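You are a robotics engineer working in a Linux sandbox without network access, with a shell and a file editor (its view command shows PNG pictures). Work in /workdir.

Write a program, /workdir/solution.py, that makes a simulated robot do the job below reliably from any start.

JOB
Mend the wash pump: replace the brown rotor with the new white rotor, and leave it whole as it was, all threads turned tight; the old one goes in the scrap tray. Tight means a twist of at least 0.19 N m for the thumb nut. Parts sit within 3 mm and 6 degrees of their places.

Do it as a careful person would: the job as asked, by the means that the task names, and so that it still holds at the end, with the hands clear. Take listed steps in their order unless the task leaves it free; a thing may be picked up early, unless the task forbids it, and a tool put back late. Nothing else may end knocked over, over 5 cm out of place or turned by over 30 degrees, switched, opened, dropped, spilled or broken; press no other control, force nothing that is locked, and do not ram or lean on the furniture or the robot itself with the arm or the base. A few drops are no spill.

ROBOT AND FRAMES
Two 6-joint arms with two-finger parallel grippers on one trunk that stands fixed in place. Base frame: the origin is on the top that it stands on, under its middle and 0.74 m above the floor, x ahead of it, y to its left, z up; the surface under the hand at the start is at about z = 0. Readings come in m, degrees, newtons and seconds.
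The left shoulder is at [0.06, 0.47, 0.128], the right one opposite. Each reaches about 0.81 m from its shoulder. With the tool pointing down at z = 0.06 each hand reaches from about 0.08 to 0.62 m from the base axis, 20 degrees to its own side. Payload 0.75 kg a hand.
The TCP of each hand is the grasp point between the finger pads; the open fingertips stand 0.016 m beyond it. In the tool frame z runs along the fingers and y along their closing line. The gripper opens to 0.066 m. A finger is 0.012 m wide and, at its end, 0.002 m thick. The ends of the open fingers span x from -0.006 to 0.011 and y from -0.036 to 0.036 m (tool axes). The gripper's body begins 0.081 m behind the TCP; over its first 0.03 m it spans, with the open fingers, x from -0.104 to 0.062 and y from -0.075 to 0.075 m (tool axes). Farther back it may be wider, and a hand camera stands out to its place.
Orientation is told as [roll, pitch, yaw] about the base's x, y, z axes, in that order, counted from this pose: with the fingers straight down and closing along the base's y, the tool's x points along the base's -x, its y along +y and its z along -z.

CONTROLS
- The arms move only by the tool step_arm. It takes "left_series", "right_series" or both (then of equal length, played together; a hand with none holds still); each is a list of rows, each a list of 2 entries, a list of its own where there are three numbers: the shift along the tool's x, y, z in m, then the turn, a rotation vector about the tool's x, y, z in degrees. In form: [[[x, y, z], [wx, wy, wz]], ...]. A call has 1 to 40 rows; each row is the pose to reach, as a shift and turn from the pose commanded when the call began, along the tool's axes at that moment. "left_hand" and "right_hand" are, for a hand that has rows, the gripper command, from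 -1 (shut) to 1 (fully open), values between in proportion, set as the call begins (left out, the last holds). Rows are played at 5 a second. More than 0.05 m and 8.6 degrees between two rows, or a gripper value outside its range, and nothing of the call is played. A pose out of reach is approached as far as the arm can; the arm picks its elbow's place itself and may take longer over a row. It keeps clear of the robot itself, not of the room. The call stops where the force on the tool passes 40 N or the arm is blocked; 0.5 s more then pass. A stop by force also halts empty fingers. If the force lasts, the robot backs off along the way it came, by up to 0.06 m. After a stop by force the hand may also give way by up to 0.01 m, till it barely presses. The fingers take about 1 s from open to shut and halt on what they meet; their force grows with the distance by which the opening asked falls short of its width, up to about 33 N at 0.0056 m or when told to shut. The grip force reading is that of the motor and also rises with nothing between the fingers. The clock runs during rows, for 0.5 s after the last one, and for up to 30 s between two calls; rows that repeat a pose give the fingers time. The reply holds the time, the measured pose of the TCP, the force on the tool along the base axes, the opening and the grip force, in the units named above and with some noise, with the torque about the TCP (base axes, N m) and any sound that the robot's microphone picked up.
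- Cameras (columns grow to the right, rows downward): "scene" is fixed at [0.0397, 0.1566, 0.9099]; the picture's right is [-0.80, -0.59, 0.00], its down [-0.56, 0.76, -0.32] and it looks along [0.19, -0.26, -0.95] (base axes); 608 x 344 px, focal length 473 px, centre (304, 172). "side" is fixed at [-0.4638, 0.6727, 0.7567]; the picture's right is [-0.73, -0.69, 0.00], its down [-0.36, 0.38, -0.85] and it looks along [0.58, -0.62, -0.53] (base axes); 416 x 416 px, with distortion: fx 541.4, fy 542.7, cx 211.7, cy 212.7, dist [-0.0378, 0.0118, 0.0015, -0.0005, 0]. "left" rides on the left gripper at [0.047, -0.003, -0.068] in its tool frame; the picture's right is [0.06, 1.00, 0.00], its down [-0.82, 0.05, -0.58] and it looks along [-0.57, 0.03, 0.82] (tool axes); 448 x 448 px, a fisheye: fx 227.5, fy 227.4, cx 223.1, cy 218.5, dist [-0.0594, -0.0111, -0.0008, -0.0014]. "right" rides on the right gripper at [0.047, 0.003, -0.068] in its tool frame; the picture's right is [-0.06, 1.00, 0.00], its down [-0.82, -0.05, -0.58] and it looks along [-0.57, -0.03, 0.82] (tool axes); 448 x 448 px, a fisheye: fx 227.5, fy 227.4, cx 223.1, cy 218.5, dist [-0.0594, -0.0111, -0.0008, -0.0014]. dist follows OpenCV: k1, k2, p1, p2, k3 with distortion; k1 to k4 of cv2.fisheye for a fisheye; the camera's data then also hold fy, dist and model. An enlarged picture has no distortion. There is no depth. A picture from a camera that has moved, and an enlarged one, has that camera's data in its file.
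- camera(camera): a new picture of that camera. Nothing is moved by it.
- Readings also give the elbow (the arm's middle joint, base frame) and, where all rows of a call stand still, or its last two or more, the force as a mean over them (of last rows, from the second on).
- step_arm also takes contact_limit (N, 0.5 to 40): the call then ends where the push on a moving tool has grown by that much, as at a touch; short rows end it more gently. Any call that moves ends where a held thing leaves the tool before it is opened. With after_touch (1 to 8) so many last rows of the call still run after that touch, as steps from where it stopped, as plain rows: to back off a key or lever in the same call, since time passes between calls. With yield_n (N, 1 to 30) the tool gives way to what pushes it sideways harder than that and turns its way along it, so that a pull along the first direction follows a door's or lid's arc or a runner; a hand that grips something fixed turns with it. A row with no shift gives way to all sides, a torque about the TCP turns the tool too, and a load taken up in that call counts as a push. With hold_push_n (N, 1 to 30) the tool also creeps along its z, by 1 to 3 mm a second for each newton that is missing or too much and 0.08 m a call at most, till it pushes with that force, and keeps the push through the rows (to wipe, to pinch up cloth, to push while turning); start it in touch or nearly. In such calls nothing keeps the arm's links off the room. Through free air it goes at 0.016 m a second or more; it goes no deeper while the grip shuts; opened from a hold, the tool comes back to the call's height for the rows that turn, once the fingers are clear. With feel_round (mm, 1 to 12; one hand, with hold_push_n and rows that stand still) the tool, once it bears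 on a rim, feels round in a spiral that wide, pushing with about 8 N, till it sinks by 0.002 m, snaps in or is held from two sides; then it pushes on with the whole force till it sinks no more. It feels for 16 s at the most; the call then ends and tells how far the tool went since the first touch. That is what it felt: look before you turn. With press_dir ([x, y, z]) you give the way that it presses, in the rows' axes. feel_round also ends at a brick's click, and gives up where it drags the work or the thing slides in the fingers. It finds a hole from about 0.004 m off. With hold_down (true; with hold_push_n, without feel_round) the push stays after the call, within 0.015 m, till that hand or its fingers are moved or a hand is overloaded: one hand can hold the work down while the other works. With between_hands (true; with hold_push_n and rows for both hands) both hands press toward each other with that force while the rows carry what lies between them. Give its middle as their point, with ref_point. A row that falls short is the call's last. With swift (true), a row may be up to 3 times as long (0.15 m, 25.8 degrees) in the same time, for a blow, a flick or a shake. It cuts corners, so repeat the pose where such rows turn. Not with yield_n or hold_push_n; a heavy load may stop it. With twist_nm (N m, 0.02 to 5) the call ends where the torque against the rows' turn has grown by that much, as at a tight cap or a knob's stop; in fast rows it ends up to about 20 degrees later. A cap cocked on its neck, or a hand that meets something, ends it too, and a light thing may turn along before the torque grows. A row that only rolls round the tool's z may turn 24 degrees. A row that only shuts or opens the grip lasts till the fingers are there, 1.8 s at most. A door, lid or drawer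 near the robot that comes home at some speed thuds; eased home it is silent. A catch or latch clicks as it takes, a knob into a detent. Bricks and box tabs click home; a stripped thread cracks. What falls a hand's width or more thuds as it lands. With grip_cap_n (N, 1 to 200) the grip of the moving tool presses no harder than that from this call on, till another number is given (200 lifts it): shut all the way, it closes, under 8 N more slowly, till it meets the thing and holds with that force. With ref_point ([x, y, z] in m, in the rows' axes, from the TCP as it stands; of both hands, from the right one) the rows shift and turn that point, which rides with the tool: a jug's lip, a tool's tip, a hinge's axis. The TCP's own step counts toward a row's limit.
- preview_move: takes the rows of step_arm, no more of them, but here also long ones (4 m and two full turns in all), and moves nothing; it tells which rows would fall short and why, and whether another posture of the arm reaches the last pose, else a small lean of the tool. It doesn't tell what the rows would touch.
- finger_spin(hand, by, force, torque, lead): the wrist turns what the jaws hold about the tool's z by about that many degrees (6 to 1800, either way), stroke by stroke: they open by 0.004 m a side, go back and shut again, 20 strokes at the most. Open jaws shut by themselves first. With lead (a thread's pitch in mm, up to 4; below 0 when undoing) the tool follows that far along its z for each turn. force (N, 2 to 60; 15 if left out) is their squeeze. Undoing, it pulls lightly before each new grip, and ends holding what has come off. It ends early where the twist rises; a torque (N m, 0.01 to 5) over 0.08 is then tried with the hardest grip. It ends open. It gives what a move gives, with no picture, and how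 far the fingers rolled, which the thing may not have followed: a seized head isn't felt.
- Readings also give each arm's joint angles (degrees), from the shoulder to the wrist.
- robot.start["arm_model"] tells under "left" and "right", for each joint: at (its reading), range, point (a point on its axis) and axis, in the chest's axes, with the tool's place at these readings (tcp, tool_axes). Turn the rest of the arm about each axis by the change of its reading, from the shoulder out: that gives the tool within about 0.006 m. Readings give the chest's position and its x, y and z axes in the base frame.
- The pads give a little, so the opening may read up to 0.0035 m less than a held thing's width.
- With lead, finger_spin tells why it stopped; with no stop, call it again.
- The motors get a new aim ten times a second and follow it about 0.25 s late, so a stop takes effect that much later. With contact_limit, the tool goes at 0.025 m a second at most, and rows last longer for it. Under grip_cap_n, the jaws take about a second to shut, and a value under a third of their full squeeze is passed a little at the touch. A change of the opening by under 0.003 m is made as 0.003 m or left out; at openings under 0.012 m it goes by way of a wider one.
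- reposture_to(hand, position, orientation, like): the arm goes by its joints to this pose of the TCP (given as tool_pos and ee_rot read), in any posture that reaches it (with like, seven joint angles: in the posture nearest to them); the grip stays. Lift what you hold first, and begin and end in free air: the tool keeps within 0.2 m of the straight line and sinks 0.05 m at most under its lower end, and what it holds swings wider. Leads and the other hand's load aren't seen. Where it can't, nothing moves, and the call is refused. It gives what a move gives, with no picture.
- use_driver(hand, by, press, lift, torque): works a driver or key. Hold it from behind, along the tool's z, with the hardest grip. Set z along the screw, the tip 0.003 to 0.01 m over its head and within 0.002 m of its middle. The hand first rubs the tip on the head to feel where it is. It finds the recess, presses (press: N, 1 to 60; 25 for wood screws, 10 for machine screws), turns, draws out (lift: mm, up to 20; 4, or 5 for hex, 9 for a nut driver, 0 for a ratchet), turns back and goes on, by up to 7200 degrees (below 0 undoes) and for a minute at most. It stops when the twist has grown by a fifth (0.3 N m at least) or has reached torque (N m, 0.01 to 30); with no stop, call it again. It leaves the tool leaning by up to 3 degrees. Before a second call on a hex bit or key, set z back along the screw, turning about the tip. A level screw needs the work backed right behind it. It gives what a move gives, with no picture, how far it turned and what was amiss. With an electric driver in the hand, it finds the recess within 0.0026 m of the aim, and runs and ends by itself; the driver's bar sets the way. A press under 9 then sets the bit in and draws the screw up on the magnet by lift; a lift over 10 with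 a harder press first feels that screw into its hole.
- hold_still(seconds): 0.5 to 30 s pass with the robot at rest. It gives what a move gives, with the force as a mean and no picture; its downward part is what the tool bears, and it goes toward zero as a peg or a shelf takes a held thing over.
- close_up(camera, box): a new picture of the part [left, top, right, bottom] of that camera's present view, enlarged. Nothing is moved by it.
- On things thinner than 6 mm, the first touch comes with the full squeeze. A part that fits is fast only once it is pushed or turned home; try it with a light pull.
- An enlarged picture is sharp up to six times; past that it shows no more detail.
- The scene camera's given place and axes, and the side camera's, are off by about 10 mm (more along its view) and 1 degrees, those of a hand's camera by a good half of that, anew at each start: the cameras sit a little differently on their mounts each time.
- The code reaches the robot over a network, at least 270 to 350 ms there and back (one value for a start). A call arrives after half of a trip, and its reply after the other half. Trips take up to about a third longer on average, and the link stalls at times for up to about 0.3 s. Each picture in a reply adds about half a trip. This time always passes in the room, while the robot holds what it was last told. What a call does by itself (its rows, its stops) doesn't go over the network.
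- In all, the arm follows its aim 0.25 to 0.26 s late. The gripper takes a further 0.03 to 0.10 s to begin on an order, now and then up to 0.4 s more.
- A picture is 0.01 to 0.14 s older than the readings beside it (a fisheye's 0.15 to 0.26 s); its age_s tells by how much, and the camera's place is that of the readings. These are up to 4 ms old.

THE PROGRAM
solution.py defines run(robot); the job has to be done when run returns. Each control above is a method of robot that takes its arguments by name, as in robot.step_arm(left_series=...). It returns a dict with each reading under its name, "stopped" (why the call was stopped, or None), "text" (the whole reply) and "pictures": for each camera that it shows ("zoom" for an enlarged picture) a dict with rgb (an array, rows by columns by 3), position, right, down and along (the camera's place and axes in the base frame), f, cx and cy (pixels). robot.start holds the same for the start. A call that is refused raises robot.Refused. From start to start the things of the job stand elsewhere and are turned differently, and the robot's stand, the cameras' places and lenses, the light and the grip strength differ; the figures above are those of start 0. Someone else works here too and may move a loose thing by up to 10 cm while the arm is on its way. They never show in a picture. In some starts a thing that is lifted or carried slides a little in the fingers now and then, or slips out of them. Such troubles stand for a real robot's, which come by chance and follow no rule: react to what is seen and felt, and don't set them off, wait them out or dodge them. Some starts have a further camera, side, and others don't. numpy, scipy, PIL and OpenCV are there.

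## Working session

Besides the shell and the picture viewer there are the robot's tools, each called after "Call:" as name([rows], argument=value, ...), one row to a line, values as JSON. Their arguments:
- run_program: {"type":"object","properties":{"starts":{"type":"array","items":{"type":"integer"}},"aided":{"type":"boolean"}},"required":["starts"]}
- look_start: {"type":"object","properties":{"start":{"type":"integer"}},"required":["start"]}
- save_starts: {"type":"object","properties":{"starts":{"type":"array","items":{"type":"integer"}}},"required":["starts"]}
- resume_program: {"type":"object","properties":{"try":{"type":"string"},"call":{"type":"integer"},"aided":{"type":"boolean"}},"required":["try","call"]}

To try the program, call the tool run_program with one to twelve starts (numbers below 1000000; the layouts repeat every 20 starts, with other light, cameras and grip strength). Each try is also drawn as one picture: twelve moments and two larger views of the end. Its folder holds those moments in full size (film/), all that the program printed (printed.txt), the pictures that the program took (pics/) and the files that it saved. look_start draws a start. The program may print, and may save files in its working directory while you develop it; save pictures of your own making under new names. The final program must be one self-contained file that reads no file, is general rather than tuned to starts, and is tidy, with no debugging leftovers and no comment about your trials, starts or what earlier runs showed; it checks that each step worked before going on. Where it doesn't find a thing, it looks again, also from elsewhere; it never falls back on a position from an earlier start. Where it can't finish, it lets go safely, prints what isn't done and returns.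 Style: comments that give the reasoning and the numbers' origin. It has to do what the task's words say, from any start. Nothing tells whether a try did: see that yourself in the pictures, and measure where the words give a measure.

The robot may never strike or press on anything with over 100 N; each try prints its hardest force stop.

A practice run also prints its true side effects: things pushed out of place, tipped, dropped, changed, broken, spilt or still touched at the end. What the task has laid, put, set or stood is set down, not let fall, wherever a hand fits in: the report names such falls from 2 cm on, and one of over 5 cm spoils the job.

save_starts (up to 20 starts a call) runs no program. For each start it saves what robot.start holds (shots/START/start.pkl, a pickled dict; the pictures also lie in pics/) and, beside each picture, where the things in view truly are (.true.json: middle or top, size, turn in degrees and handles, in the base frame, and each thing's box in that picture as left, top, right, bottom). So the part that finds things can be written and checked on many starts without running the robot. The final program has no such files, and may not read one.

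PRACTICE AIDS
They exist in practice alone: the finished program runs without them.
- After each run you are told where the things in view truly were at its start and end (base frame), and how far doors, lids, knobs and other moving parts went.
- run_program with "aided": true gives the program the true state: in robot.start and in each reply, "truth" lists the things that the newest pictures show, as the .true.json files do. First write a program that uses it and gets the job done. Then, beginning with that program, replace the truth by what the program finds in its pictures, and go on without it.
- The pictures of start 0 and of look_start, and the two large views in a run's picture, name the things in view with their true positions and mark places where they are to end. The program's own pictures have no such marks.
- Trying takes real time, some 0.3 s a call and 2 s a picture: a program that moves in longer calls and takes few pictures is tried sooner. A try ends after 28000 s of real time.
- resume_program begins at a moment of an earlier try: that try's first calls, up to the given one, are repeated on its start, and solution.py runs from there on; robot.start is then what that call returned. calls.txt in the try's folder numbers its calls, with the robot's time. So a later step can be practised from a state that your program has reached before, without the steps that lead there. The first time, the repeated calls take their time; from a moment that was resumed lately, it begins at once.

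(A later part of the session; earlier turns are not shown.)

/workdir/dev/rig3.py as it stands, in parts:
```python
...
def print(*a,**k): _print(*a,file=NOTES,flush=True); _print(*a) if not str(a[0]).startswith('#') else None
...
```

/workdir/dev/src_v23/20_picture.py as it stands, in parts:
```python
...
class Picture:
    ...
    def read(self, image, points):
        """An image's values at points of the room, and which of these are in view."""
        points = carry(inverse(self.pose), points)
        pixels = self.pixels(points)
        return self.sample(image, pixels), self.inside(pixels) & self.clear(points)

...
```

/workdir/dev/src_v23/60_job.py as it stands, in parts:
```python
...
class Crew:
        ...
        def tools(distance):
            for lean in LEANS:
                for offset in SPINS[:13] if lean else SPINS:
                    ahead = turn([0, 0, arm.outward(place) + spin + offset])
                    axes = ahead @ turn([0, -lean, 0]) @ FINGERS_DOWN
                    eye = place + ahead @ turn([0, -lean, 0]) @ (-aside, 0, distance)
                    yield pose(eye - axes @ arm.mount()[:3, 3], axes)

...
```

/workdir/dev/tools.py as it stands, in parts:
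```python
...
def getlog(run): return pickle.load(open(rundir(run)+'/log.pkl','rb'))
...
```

Call:
run_program(starts=[201,203,206,208,209,210,211,214,215,217,218,219], aided=true)

```text
start 201: the program ran to its end; ended at 2474 s after 796 calls; force stops 0; side effects: none; picture: runs/023_start201/film.png
truly, at the start (base frame, m): pump motor middle [0.206, 0.03, 0.055], turned -90.0 degrees; white rotor middle [0.155, -0.1, 0.023], turned -164.0 degrees; diffuser ring middle [0.22, 0.03, 0.071], turned -90.0 degrees; pump housing middle [0.236, 0.03, 0.086], turned -90.0 degrees; thumb nut middle [0.22, 0.082, 0.097], turned -90.0 degrees; thumb nut middle [0.22, -0.022, 0.097], turned -90.0 degrees; brown rotor middle [0.22, 0.03, 0.055], turned -90.0 degrees; scrap top [0.335, -0.171, 0.004], turned -96.0 degrees; scrap tray middle [0.335, -0.171, 0.015], turned -96.0 degrees; leaflet middle [0.594, -0.086, 0.133], turned -83.0 degrees
truly, at the end (base frame, m): pump motor middle [0.206, 0.03, 0.055], turned -91.0 degrees; white rotor middle [0.22, 0.03, 0.055], turned -163.0 degrees; pump housing middle [0.236, 0.029, 0.086], turned -91.0 degrees; thumb nut middle [0.221, 0.082, 0.097], turned 145.0 degrees; thumb nut middle [0.219, -0.022, 0.097], turned -145.0 degrees; brown rotor middle [0.337, -0.172, 0.027], turned -80.0 degrees; scrap top [0.335, -0.171, 0.004], turned -96.0 degrees; scrap tray middle [0.335, -0.171, 0.015], turned -96.0 degrees
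injected slip housingcarry; trying again
injected slip brown rotortop; trying again
injected slip white rotortop; trying again
The pump is mended; twist on the nuts: 0.36 N m and 0.30 N m
real 3858 cpu 356

start 203: the program ran to its end; ended at 1530 s after 549 calls; force stops 0; side effects: none; picture: runs/023_start203/film.png
truly, at the start (base frame, m): pump motor middle [0.206, 0.08, 0.055], turned -90.0 degrees; white rotor middle [0.095, 0.059, 0.023], turned 41.0 degrees; pump housing middle [0.236, 0.08, 0.086], turned -90.0 degrees; thumb nut middle [0.22, 0.132, 0.097], turned -90.0 degrees; thumb nut middle [0.22, 0.028, 0.097], turned -90.0 degrees; scrap top [0.355, -0.044, 0.004], turned -111.0 degrees; scrap tray middle [0.355, -0.044, 0.015], turned -111.0 degrees; leaflet middle [0.569, 0.14, 0.133], turned -93.0 degrees
truly, at the end (base frame, m): pump motor middle [0.206, 0.08, 0.055], turned -91.0 degrees; white rotor middle [0.22, 0.079, 0.055], turned 40.0 degrees; pump housing middle [0.237, 0.079, 0.086], turned -91.0 degrees; thumb nut middle [0.221, 0.132, 0.097], turned 159.0 degrees; thumb nut middle [0.219, 0.028, 0.097], turned -154.0 degrees; brown rotor middle [0.353, -0.041, 0.027], turned -108.0 degrees; scrap top [0.355, -0.044, 0.004], turned -111.0 degrees; leaflet middle [0.569, 0.14, 0.133], turned -93.0 degrees
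injected slip white rotortop; trying again
The pump is mended; twist on the nuts: 0.42 N m and 0.33 N m
real 2118 cpu 78

start 206: the program ran to its end; ended at 2100 s after 707 calls; force stops 0; side effects: none; picture: runs/023_start206/film.png
truly, at the start (base frame, m): pump motor middle [0.206, 0.03, 0.055], turned -90.0 degrees; white rotor middle [0.332, -0.035, 0.023], turned -126.0 degrees; diffuser ring middle [0.22, 0.03, 0.071], turned -90.0 degrees; pump housing middle [0.236, 0.03, 0.086], turned -90.0 degrees; thumb nut middle [0.22, 0.082, 0.097], turned -90.0 degrees; thumb nut middle [0.22, -0.022, 0.097], turned -90.0 degrees; brown rotor middle [0.22, 0.03, 0.055], turned -90.0 degrees; scrap top [0.34, -0.218, 0.004], turned -90.0 degrees; scrap tray middle [0.34, -0.218, 0.015], turned -90.0 degrees; leaflet middle [0.523, 0.112, 0.133], turned -81.0 degrees
truly, at the end (base frame, m): pump motor middle [0.206, 0.03, 0.055], turned -91.0 degrees; white rotor middle [0.22, 0.029, 0.055], turned -118.0 degrees; pump housing middle [0.237, 0.029, 0.086], turned -91.0 degrees; thumb nut middle [0.221, 0.082, 0.097], turned 154.0 degrees; thumb nut middle [0.219, -0.022, 0.097], turned 175.0 degrees; brown rotor middle [0.341, -0.224, 0.027], turned -121.0 degrees; scrap top [0.344, -0.219, 0.004], turned -91.0 degrees; scrap tray middle [0.344, -0.219, 0.015], turned -91.0 degrees; leaflet middle [0.523, 0.112, 0.133], turned -81.0 degrees
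injected slip second thumb nutcarry; trying again
injected slip diffuser ringcarry; trying again
The pump is mended; twist on the nuts: 0.36 N m and 0.31 N m
real 3145 cpu 245

start 208: the program ran to its end; ended at 2226 s after 751 calls; force stops 0; side effects: none; picture: runs/023_start208/film.png
truly, at the start (base frame, m): pump motor middle [0.256, 0.13, 0.055], turned -90.0 degrees; white rotor middle [0.168, 0.05, 0.023], turned 107.0 degrees; diffuser ring middle [0.27, 0.13, 0.071], turned -90.0 degrees; pump housing middle [0.286, 0.13, 0.086], turned -90.0 degrees; thumb nut middle [0.27, 0.182, 0.097], turned -90.0 degrees; thumb nut middle [0.27, 0.078, 0.097], turned -90.0 degrees; brown rotor middle [0.27, 0.13, 0.055], turned -90.0 degrees; scrap top [0.301, -0.148, 0.004], turned -116.0 degrees; scrap tray middle [0.301, -0.148, 0.015], turned -116.0 degrees; leaflet middle [0.653, 0.18, 0.133], turned -85.0 degrees
truly, at the end (base frame, m): pump motor middle [0.256, 0.13, 0.055], turned -91.0 degrees; white rotor middle [0.27, 0.13, 0.055], turned 137.0 degrees; pump housing middle [0.286, 0.129, 0.086], turned -91.0 degrees; thumb nut middle [0.271, 0.182, 0.097], turned 95.0 degrees; thumb nut middle [0.269, 0.078, 0.097], turned 170.0 degrees; brown rotor middle [0.307, -0.149, 0.027], turned -115.0 degrees; scrap top [0.301, -0.148, 0.004], turned -116.0 degrees; scrap tray middle [0.301, -0.148, 0.015], turned -116.0 degrees
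injected slip first thumb nutcarry; trying again
the first thumb nut has slipped out of the fingers; trying again
the white rotor is no longer where it was; trying again
injected slip white rotorcarry; trying again
The pump is mended; twist on the nuts: 0.33 N m and 0.31 N m
real 3044 cpu 190

start 209: the program ran to its end; ended at 1828 s after 637 calls; force stops 0; side effects: none; picture: runs/023_start209/film.png
truly, at the start (base frame, m): pump motor middle [0.155, -0.02, 0.055], turned -90.0 degrees; white rotor middle [0.274, -0.123, 0.023], turned -96.0 degrees; pump housing middle [0.186, -0.02, 0.086], turned -90.0 degrees; thumb nut middle [0.17, 0.032, 0.097], turned -90.0 degrees; thumb nut middle [0.17, -0.072, 0.097], turned -90.0 degrees; brown rotor middle [0.17, -0.02, 0.055], turned -90.0 degrees; scrap top [0.235, -0.247, 0.004], turned -86.0 degrees; leaflet middle [0.457, -0.06, 0.133], turned -77.0 degrees; scrap tray middle [0.235, -0.247, 0.015], turned -86.0 degrees
truly, at the end (base frame, m): pump motor middle [0.156, -0.02, 0.055], turned -91.0 degrees; white rotor middle [0.17, -0.019, 0.055], turned -95.0 degrees; pump housing middle [0.186, -0.021, 0.086], turned -91.0 degrees; thumb nut middle [0.171, 0.032, 0.097], turned 84.0 degrees; thumb nut middle [0.169, -0.072, 0.097], turned -44.0 degrees; brown rotor middle [0.234, -0.242, 0.027], turned -113.0 degrees; scrap top [0.235, -0.247, 0.004], turned -86.0 degrees; scrap tray middle [0.235, -0.247, 0.015], turned -86.0 degrees
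injected slip first thumb nutcarry; trying again
injected slip housingcarry; trying again
injected slip white rotortop; trying again
The pump is mended; twist on the nuts: 0.31 N m and 0.30 N m
real 2552 cpu 125

start 210: the program ran to its end; ended at 701 s after 233 calls; force stops 0; side effects: none; picture: runs/023_start210/film.png
truly, at the start (base frame, m): pump motor middle [0.256, 0.03, 0.055], turned -90.0 degrees; white rotor middle [0.069, -0.068, 0.023], turned -33.0 degrees; diffuser ring middle [0.27, 0.03, 0.071], turned -90.0 degrees; pump housing middle [0.286, 0.03, 0.086], turned -90.0 degrees; thumb nut middle [0.27, 0.082, 0.097], turned -90.0 degrees; thumb nut middle [0.27, -0.022, 0.097], turned -90.0 degrees; scrap top [0.358, -0.138, 0.004], turned 13.0 degrees; scrap tray middle [0.358, -0.138, 0.015], turned 13.0 degrees; leaflet middle [0.588, 0.079, 0.133], turned -98.0 degrees
truly, at the end (base frame, m): pump motor middle [0.255, 0.03, 0.055], turned -91.0 degrees; white rotor middle [0.069, -0.068, 0.023], turned -33.0 degrees; pump housing middle [0.285, 0.029, 0.086], turned -91.0 degrees; thumb nut middle [0.248, 0.201, 0.007], turned 72.0 degrees; thumb nut middle [0.269, -0.022, 0.103], turned 118.0 degrees; scrap top [0.358, -0.138, 0.004], turned 13.0 degrees; scrap tray middle [0.358, -0.138, 0.015], turned 13.0 degrees
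injected slip second thumb nuttop; trying again
the fingers have lost the second thumb nut; trying again
the fingers have lost the second thumb nut; trying again
Stopped, since the fingers have lost the second thumb nut. Not done: take off the second thumb nut, take off the housing, take off the diffuser ring, put the brown rotor in the scrap tray, put in the white rotor, put in the diffuser ring, put in the housing, screw on the first thumb nut, screw on the second thumb nut, check that the first thumb nut is tight, take the hands away.
real 1017 cpu 124

start 211: the program ran to its end; ended at 675 s after 243 calls; force stops 0; side effects: none; picture: runs/023_start211/film.png
truly, at the start (base frame, m): pump motor middle [0.256, 0.13, 0.055], turned -90.0 degrees; white rotor middle [0.409, 0.112, 0.023], turned -76.0 degrees; pump housing middle [0.286, 0.13, 0.086], turned -90.0 degrees; thumb nut middle [0.27, 0.182, 0.097], turned -90.0 degrees; thumb nut middle [0.27, 0.078, 0.097], turned -90.0 degrees; brown rotor middle [0.27, 0.13, 0.055], turned -90.0 degrees; scrap top [0.453, -0.037, 0.004], turned -80.0 degrees; leaflet middle [0.641, 0.077, 0.133], turned -90.0 degrees; scrap tray middle [0.453, -0.037, 0.015], turned -80.0 degrees
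truly, at the end (base frame, m): pump motor middle [0.255, 0.13, 0.055], turned -89.0 degrees; white rotor middle [0.409, 0.112, 0.023], turned -76.0 degrees; pump housing middle [0.286, 0.13, 0.086], turned -89.0 degrees; thumb nut middle [0.24, 0.297, 0.007], turned 11.0 degrees; thumb nut middle [0.098, -0.354, 0.012], turned -99.0 degrees; brown rotor middle [0.27, 0.13, 0.055], turned -89.0 degrees; scrap top [0.453, -0.037, 0.004], turned -80.0 degrees
injected slip second thumb nutcarry; trying again
there is no room to take the second thumb nut; trying again
there is no room to take the second thumb nut; trying again
Stopped, since there is no room to take the second thumb nut. Not done: take off the second thumb nut, take off the housing, take off the diffuser ring, put the brown rotor in the scrap tray, put in the white rotor, put in the diffuser ring, put in the housing, screw on the first thumb nut, screw on the second thumb nut, check that the first thumb nut is tight, take the hands away.
real 1070 cpu 118

start 214: the program ran to its end; ended at 1758 s after 576 calls; force stops 0; side effects: none; picture: runs/023_start214/film.png
truly, at the start (base frame, m): pump motor middle [0.256, 0.13, 0.055], turned -90.0 degrees; white rotor middle [0.102, -0.04, 0.023], turned -34.0 degrees; diffuser ring middle [0.27, 0.13, 0.071], turned -90.0 degrees; pump housing middle [0.286, 0.13, 0.086], turned -90.0 degrees; thumb nut middle [0.27, 0.182, 0.097], turned -90.0 degrees; thumb nut middle [0.27, 0.078, 0.097], turned -90.0 degrees; brown rotor middle [0.27, 0.13, 0.055], turned -90.0 degrees; scrap top [0.364, -0.123, 0.004], turned -101.0 degrees; scrap tray middle [0.364, -0.123, 0.015], turned -101.0 degrees; leaflet middle [0.608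, 0.014, 0.133], turned -80.0 degrees
truly, at the end (base frame, m): pump motor middle [0.256, 0.13, 0.055], turned -91.0 degrees; white rotor middle [0.27, 0.13, 0.055], turned -50.0 degrees; pump housing middle [0.286, 0.129, 0.086], turned -91.0 degrees; thumb nut middle [0.271, 0.182, 0.097], turned 133.0 degrees; thumb nut middle [0.269, 0.078, 0.097], turned -178.0 degrees; brown rotor middle [0.37, -0.121, 0.027], turned -113.0 degrees; scrap top [0.364, -0.123, 0.004], turned -101.0 degrees; scrap tray middle [0.364, -0.123, 0.015], turned -101.0 degrees
injected slip white rotorcarry; trying again
The pump is mended; twist on the nuts: 0.33 N m and 0.30 N m
real 2673 cpu 168

start 215: the program ran to its end; ended at 1427 s after 475 calls; force stops 0; side effects: wj thumb1 on the floor; picture: runs/023_start215/film.png
truly, at the start (base frame, m): pump motor middle [0.256, 0.08, 0.055], turned -90.0 degrees; white rotor middle [0.124, 0.066, 0.023], turned -78.0 degrees; pump housing middle [0.286, 0.08, 0.086], turned -90.0 degrees; thumb nut middle [0.27, 0.132, 0.097], turned -90.0 degrees; thumb nut middle [0.27, 0.028, 0.097], turned -90.0 degrees; scrap top [0.348, -0.119, 0.004], turned -69.0 degrees; scrap tray middle [0.348, -0.119, 0.015], turned -69.0 degrees; leaflet middle [0.584, 0.179, 0.133], turned -85.0 degrees
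truly, at the end (base frame, m): pump motor middle [0.255, 0.081, 0.055], turned -90.0 degrees; white rotor middle [0.124, 0.066, 0.023], turned -78.0 degrees; diffuser ring middle [0.269, 0.081, 0.071], turned -90.0 degrees; pump housing middle [0.285, 0.081, 0.086], turned -90.0 degrees; thumb nut middle [0.261, 0.246, 0.007], turned 17.0 degrees; thumb nut middle [0.638, 2.933, -0.727], turned 74.0 degrees; brown rotor middle [0.269, 0.081, 0.055], turned -90.0 degrees; scrap top [0.348, -0.119, 0.004], turned -69.0 degrees; scrap tray middle [0.348, -0.119, 0.015], turned -69.0 degrees; leaflet middle [0.584, 0.179, 0.133], turned -85.0 degrees
injected slip first thumb nutcarry; trying again
injected slip second thumb nutcarry; trying again
the second thumb nut is nowhere to be seen; trying again
the second thumb nut is nowhere to be seen; trying again
Stopped, since the second thumb nut is nowhere to be seen. Not done: take off the second thumb nut, take off the housing, take off the diffuser ring, put the brown rotor in the scrap tray, put in the white rotor, put in the diffuser ring, put in the housing, screw on the first thumb nut, screw on the second thumb nut, check that the first thumb nut is tight, take the hands away.
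real 2034 cpu 348

start 217: the program ran to its end; ended at 1835 s after 624 calls; force stops 0; side effects: none; picture: runs/023_start217/film.png
truly, at the start (base frame, m): pump motor middle [0.256, 0.08, 0.055], turned -90.0 degrees; white rotor middle [0.177, -0.13, 0.023], turned 161.0 degrees; diffuser ring middle [0.27, 0.08, 0.071], turned -90.0 degrees; pump housing middle [0.286, 0.08, 0.086], turned -90.0 degrees; thumb nut middle [0.27, 0.132, 0.097], turned -90.0 degrees; thumb nut middle [0.27, 0.028, 0.097], turned -90.0 degrees; brown rotor middle [0.27, 0.08, 0.055], turned -90.0 degrees; scrap top [0.338, -0.138, 0.004], turned -85.0 degrees; scrap tray middle [0.338, -0.138, 0.015], turned -85.0 degrees; leaflet middle [0.561, -0.015, 0.133], turned -80.0 degrees
truly, at the end (base frame, m): pump motor middle [0.256, 0.08, 0.055], turned -91.0 degrees; white rotor middle [0.27, 0.08, 0.055], turned 158.0 degrees; diffuser ring middle [0.27, 0.079, 0.071], turned -91.0 degrees; pump housing middle [0.285, 0.08, 0.086], turned -91.0 degrees; thumb nut middle [0.271, 0.132, 0.097], turned -121.0 degrees; thumb nut middle [0.269, 0.028, 0.097], turned 119.0 degrees; brown rotor middle [0.338, -0.142, 0.027], turned -110.0 degrees; scrap top [0.338, -0.138, 0.004], turned -85.0 degrees; scrap tray middle [0.338, -0.138, 0.015], turned -85.0 degrees
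injected slip first thumb nuttop; trying again
injected slip housingtop; trying again
the housing has slipped out of the fingers; trying again
The pump is mended; twist on the nuts: 0.37 N m and 0.31 N m
real 2722 cpu 166

start 218: the program ran to its end; ended at 969 s after 345 calls; force stops 0; side effects: wj rotor worn was dropped, not set down; picture: runs/023_start218/film.png
truly, at the start (base frame, m): pump motor middle [0.156, 0.13, 0.055], turned -90.0 degrees; white rotor middle [0.198, 0.021, 0.023], turned 103.0 degrees; pump housing middle [0.186, 0.13, 0.086], turned -90.0 degrees; thumb nut middle [0.17, 0.182, 0.097], turned -90.0 degrees; thumb nut middle [0.17, 0.078, 0.097], turned -90.0 degrees; brown rotor middle [0.17, 0.13, 0.055], turned -90.0 degrees; scrap top [0.214, -0.132, 0.004], turned -108.0 degrees; scrap tray middle [0.214, -0.132, 0.015], turned -108.0 degrees
truly, at the end (base frame, m): pump motor middle [0.156, 0.13, 0.055], turned -90.0 degrees; white rotor middle [0.198, 0.021, 0.023], turned 103.0 degrees; diffuser ring middle [0.056, 0.271, 0.013], turned -87.0 degrees; pump housing middle [0.3, 0.378, 0.028], turned -88.0 degrees; thumb nut middle [0.201, 0.299, 0.007], turned 79.0 degrees; thumb nut middle [0.136, 0.283, 0.007], turned 22.0 degrees; brown rotor middle [0.179, 0.007, 0.014], turned 131.0 degrees; scrap top [0.214, -0.132, 0.004], turned -108.0 degrees; scrap tray middle [0.214, -0.132, 0.015], turned -108.0 degrees
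injected slip diffuser ringtop; trying again
injected slip brown rotorcarry; trying again
there is no room to take the brown rotor; trying again
there is no room to take the brown rotor; trying again
Stopped, since there is no room to take the brown rotor. Not done: put the brown rotor in the scrap tray, put in the white rotor, put in the diffuser ring, put in the housing, screw on the first thumb nut, screw on the second thumb nut, check that the first thumb nut is tight, take the hands away.
real 1491 cpu 202

start 219: the program ran to its end; ended at 2124 s after 659 calls; force stops 0; side effects: none; picture: runs/023_start219/film.png
truly, at the start (base frame, m): pump motor middle [0.256, 0.08, 0.055], turned -90.0 degrees; white rotor middle [0.099, -0.131, 0.023], turned 88.0 degrees; diffuser ring middle [0.27, 0.08, 0.071], turned -90.0 degrees; pump housing middle [0.286, 0.08, 0.086], turned -90.0 degrees; thumb nut middle [0.27, 0.132, 0.097], turned -90.0 degrees; thumb nut middle [0.27, 0.028, 0.097], turned -90.0 degrees; scrap top [0.326, -0.088, 0.004], turned 81.0 degrees; scrap tray middle [0.326, -0.088, 0.015], turned 81.0 degrees; leaflet middle [0.545, -0.003, 0.133], turned -82.0 degrees
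truly, at the end (base frame, m): pump motor middle [0.256, 0.08, 0.055], turned -91.0 degrees; white rotor middle [0.27, 0.079, 0.055], turned 73.0 degrees; pump housing middle [0.286, 0.079, 0.086], turned -91.0 degrees; thumb nut middle [0.271, 0.132, 0.097], turned -45.0 degrees; thumb nut middle [0.269, 0.028, 0.097], turned -165.0 degrees; brown rotor middle [0.327, -0.086, 0.027], turned -103.0 degrees; scrap top [0.326, -0.088, 0.004], turned 81.0 degrees; scrap tray middle [0.326, -0.088, 0.015], turned 81.0 degrees
the first thumb nut has slipped out of the fingers; trying again
the fingers have lost the first thumb nut; trying again
injected slip housingcarry; trying again
The pump is mended; twist on the nuts: 0.38 N m and 0.33 N m
real 3421 cpu 325
```

```bash
cd /workdir; sed -n '/STEP 5/,$p' runs/023_start210/notes.txt | cut -c1-220; python - <<'E'
exec(open('/workdir/dev/tools.py').read())
L=getlog('/workdir/runs/023_start210'); last=None
for n,(name,k,r) in enumerate(L):
    t=r.get('truth')
    if t and n>140:
        for x in (t['things'] if isinstance(t,dict) else t):
            if x['name']=='thumb nut' and x['centre'][1]<0.05:
                c=(tuple(np.rint(1000*np.array(x['centre'])).astype(int).tolist()),x['yaw'],x.get('tilt'))
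                if c!=last: print(n,name,c,round(1000*r.get('left_width',0),1)); last=c
print([(n,l[0][0:3]) for n,l in enumerate(L) if l[0] in('camera','close_up') and n>140])
E
```

```text
#114 t=284 STEP 5 take off the second thumb nut
#114 t=284 find second thumb nut
#133 stroke 1 10 False 90.73 [-0.49 -0.08 11.41] -0.07
#136 stroke 1 10 False 91.33 [ 0.16  0.06 12.2 ] -0.1
#139 stroke 1 23 False 92.59 [-0.04  0.1  12.67] -0.05
#142 stroke 1 23 False 93.48 [ 0.01  0.07 11.7 ] -0.06
#145 stroke 1 23 False 93.89 [ 0.38 -0.04 12.07] -0.06
#152 stroke 1 23 False 95.49 [-0.42  0.12 10.87] -0.04
#155 stroke 1 23 False 95.6 [-0.47 -0.18 12.41] -0.04
#158 stroke 1 23 False 96.75 [-0.65  0.03 12.64] -0.07
#159 t=444 lift left second thumb nut
#165 INJECT second thumb nut top [267.31 -15.02 128.84] 0.0
injected slip second thumb nuttop; trying again
#165 t=455 back_off left
#167 t=460 find second thumb nut
#167 t=460 identify left second thumb nut  
#177 identify second thumb nut [266.55 -15.61 104.08] | t8 y-0 z96 0.92/0.87 c1.00/0.96 144
#191 STOP step_arm stopped in row 15 (left hand): the held thing left the tool; the commanded pose is now the measured one
the fingers have lost the second thumb nut; trying again
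#191 t=580 back_off left
#193 t=586 find second thumb nut
#209 STOP step_arm stopped in row 13 (left hand): the held thing left the tool; the commanded pose is now the measured one
the fingers have lost the second thumb nut; trying again
#209 t=629 back_off left
#211 t=634 find second thumb nut
#229 STOP step_arm stopped in row 13 (left hand): the held thing left the tool; the commanded pose is now the measured one
Stopped, since the fingers have lost the second thumb nut. Not done: take off the second thumb nut, take off the housing, take off the diffuser ring, put the brown rotor in the scrap tray, put in the white rotor, put in 
#229 t=689 back_off left
real 1017 cpu 124
141 step_arm ((269, -21, 100), 23.0, 0) 23.8
142 close_up ((269, -21, 100), 24.0, 0) 0
144 step_arm ((269, -21, 101), -39.0, 0) 23.8
151 step_arm ((269, -21, 102), -100.0, 0) 23.8
153 step_arm ((269, -22, 102), -100.0, 0) 35.9
154 step_arm ((269, -22, 103), -164.0, 0) 23.8
155 close_up ((269, -22, 103), -163.0, 0) 0
157 step_arm ((269, -22, 104), 134.0, 0) 23.8
158 close_up ((269, -22, 104), 135.0, 0) 0
160 step_arm ((270, -23, 118), 134.0, 1) 23.8
161 step_arm ((269, -21, 129), 135.0, 0) 23.8
163 step_arm ((269, -22, 103), 130.0, 0) 48.8
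191 step_arm ((269, -30, 101), 121.0, 5) 0.0
192 step_arm ((269, -22, 103), 130.0, 0) 35.9
209 step_arm ((269, -24, 103), 125.0, 1) 0.0
210 step_arm ((269, -22, 103), 124.0, 0) 35.9
229 step_arm ((269, -22, 103), 117.0, 0) 0.0
230 step_arm ((269, -22, 103), 118.0, 0) 35.9
[(142, 'clo'), (145, 'clo'), (152, 'clo'), (155, 'clo'), (158, 'clo'), (162, 'clo'), (172, 'clo'), (173, 'clo'), (174, 'clo'), (177, 'clo'), (179, 'clo'), (180, 'clo'), (181, 'clo'), (186, 'clo'), (187, 'clo'), (188, 'clo'), (197, 'clo'), (198, 'clo'), (199, 'clo'), (204, 'clo'), (205, 'clo'), (206, 'clo'), (215, 'clo'), (216, 'clo'), (217, 'clo'), (223, 'clo'), (224, 'clo'), (225, 'clo')]
```

```bash
cd /workdir && grep -v stroke runs/023_start219/notes.txt | cut -c1-220 | sed -n '1,200p' | grep -n -A22 -B6 "has slipped"; sed -n '/STEP 5/,$p' runs/023_start211/notes.txt | grep -v stroke| cut -c1-220; sed -n '/STEP 8/,$p' runs/023_start218/notes.txt | cut -c1-220
```

```text
9-#33 t=68 calibrate left
10-#51 t=98 STEP 4 take off the first thumb nut
11-#51 t=98 find first thumb nut
12-#91 PLAN {('housing', 1): np.str_('carry'), ('diffuser ring', 0): np.str_('top'), ('housing', 0): np.str_('top')}
13-#91 t=221 lift left first thumb nut
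14-#93 STOP step_arm stopped in row 3 (left hand): the held thing left the tool; the commanded pose is now the measured one
15:the first thumb nut has slipped out of the fingers; trying again
16-#93 t=225 back_off left
17-#95 t=230 find first thumb nut
18-#95 t=230 identify left first thumb nut  
19-#102 identify first thumb nut [273.56 144.56 110.25] | t0 y-8 z102 0.91/0.95 c1.00/0.97 169
20-#116 STOP step_arm stopped in row 13 (left hand): the held thing left the tool; the commanded pose is now the measured one
21-the fingers have lost the first thumb nut; trying again
22-#116 t=280 back_off left
23-#118 t=286 find first thumb nut
24-#141 t=348 lift left first thumb nut
25-#144 t=352 park left
26-#151 t=372 find first thumb nut
27-#156 t=381 STEP 5 take off the second thumb nut
28-#156 t=381 find second thumb nut
29-#199 t=524 lift left second thumb nut
30-#202 t=528 park left
31-#210 t=554 find second thumb nut
32-#215 t=563 STEP 6 take off the housing
33-#215 t=563 find housing
34-#230 t=607 lift left housing
35-#238 INJECT housing carry [256.62 123.42 190.11] 0.0
36-injected slip housingcarry; trying again
37-#238 t=625 back_off left
#94 t=240 STEP 5 take off the second thumb nut
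#94 t=240 find second thumb nut
#135 t=372 lift left second thumb nut
#141 SOUND heard: thud
#143 INJECT second thumb nut carry [250.63 123.45 170.79] 0.0
injected slip second thumb nutcarry; trying again
#143 t=387 back_off left
#144 t=389 find second thumb nut
#144 t=389 identify left second thumb nut  
#153 t=406 identify left second thumb nut 
#158 identify second thumb nut [192.07 154.09  32.19] | t95 y19 z33 0.72/0.33 c0.52/0.28 -89 | t64 y-88 z23 0.41/0.35 c0.43/0.27 -125
#158 t=424 identify left second thumb nut 
#163 identify second thumb nut [190.22 112.8   22.48] | t107 y86 z25 0.58/0.62 c0.51/0.38 -32 | t67 y61 z23 0.57/0.54 c0.41/0.29 -70
#163 t=436 identify left second thumb nut 
#171 t=464 identify left second thumb nut 
#176 identify second thumb nut [189.08 196.71  26.07] | t72 y124 z24 0.54/0.55 c0.43/0.17 -90 | t103 y86 z23 0.45/0.61 c0.51/0.38 -51
#176 t=482 identify left second thumb nut 
#182 t=503 calibrate right
#199 t=535 identify right second thumb nut 
#203 t=543 identify right second thumb nut 
#206 t=553 identify right second thumb nut 
#213 identify second thumb nut [  94.07 -332.82   10.97] | t87 y78 z11 1.00/0.70 c0.83/0.79 65 | t85 y-94 z11 0.55/0.34 c0.57/0.34 -58
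#217 t=584 plan_righting right second thumb nut
there is no room to take the second thumb nut; trying again
#217 t=584 back_off right
#218 t=593 find second thumb nut
#221 t=597 identify right second thumb nut 
#226 identify second thumb nut [  94.43 -333.48   16.65] | t86 y2 z16 0.90/0.93 c0.76/0.97 119 | t89 y-93 z19 0.47/0.41 c0.57/0.84 -47 | t180 y180 z13 0.40/0.48 c0.79/0.91 -51
#229 t=622 plan_righting right second thumb nut
there is no room to take the second thumb nut; trying again
#229 t=622 back_off right
#230 t=630 find second thumb nut
#233 t=634 identify right second thumb nut 
#238 identify second thumb nut [  94.53 -333.3    16.43] | t86 y116 z16 0.89/0.95 c0.77/0.98 121 | t87 y-94 z12 0.61/0.42 c0.59/0.88 -23
#241 t=661 plan_righting right second thumb nut
Stopped, since there is no room to take the second thumb nut. Not done: take off the second thumb nut, take off the housing, take off the diffuser ring, put the brown rotor in the scrap tray, put in the white rotor, put 
#241 t=661 back_off right
real 1070 cpu 118
#240 t=622 STEP 8 put the brown rotor in the scrap tray
#240 t=622 find brown rotor
#241 t=629 calibrate right
#272 t=697 lift right brown rotor
#280 INJECT brown rotor carry [187.25 132.79 140.2 ] 0.0
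injected slip brown rotorcarry; trying again
#280 t=713 back_off right
#282 t=718 find brown rotor
#282 t=718 identify right brown rotor  
#291 t=796 identify right brown rotor 
#297 identify brown rotor [127.14 159.54  16.25] | t111 y32 z30 0.43/0.45 c0.25/0.22 -156 | t88 y102 z24 0.41/0.44 c0.25/0.21 -167
#297 t=824 identify right brown rotor 
#302 identify brown rotor [212.94  16.04  15.21] | t76 y47 z6 0.86/0.81 c0.77/0.51 107 | t101 y-150 z18 0.52/0.20 c0.71/0.62 -99
#309 t=853 plan_righting right brown rotor
there is no room to take the brown rotor; trying again
#309 t=853 back_off right
#309 t=853 find brown rotor
#312 t=867 identify right brown rotor 
#318 identify brown rotor [212.7   16.37  15.14] | t76 y47 z6 0.88/0.81 c0.70/0.47 103 | t113 y-118 z20 0.50/0.27 c0.70/0.36 -92
#325 t=901 plan_righting right brown rotor
there is no room to take the brown rotor; trying again
#325 t=901 back_off right
#325 t=901 find brown rotor
#328 t=916 identify right brown rotor 
#334 identify brown rotor [212.95  16.28  15.08] | t76 y45 z6 0.89/0.77 c0.76/0.47 107 | t114 y-128 z19 0.50/0.28 c0.64/0.39 -84
#344 t=958 plan_righting right brown rotor
Stopped, since there is no room to take the brown rotor. Not done: put the brown rotor in the scrap tray, put in the white rotor, put in the diffuser ring, put in the housing, screw on the first thumb nut, screw on the s
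#344 t=958 back_off right
real 1491 cpu 202
```

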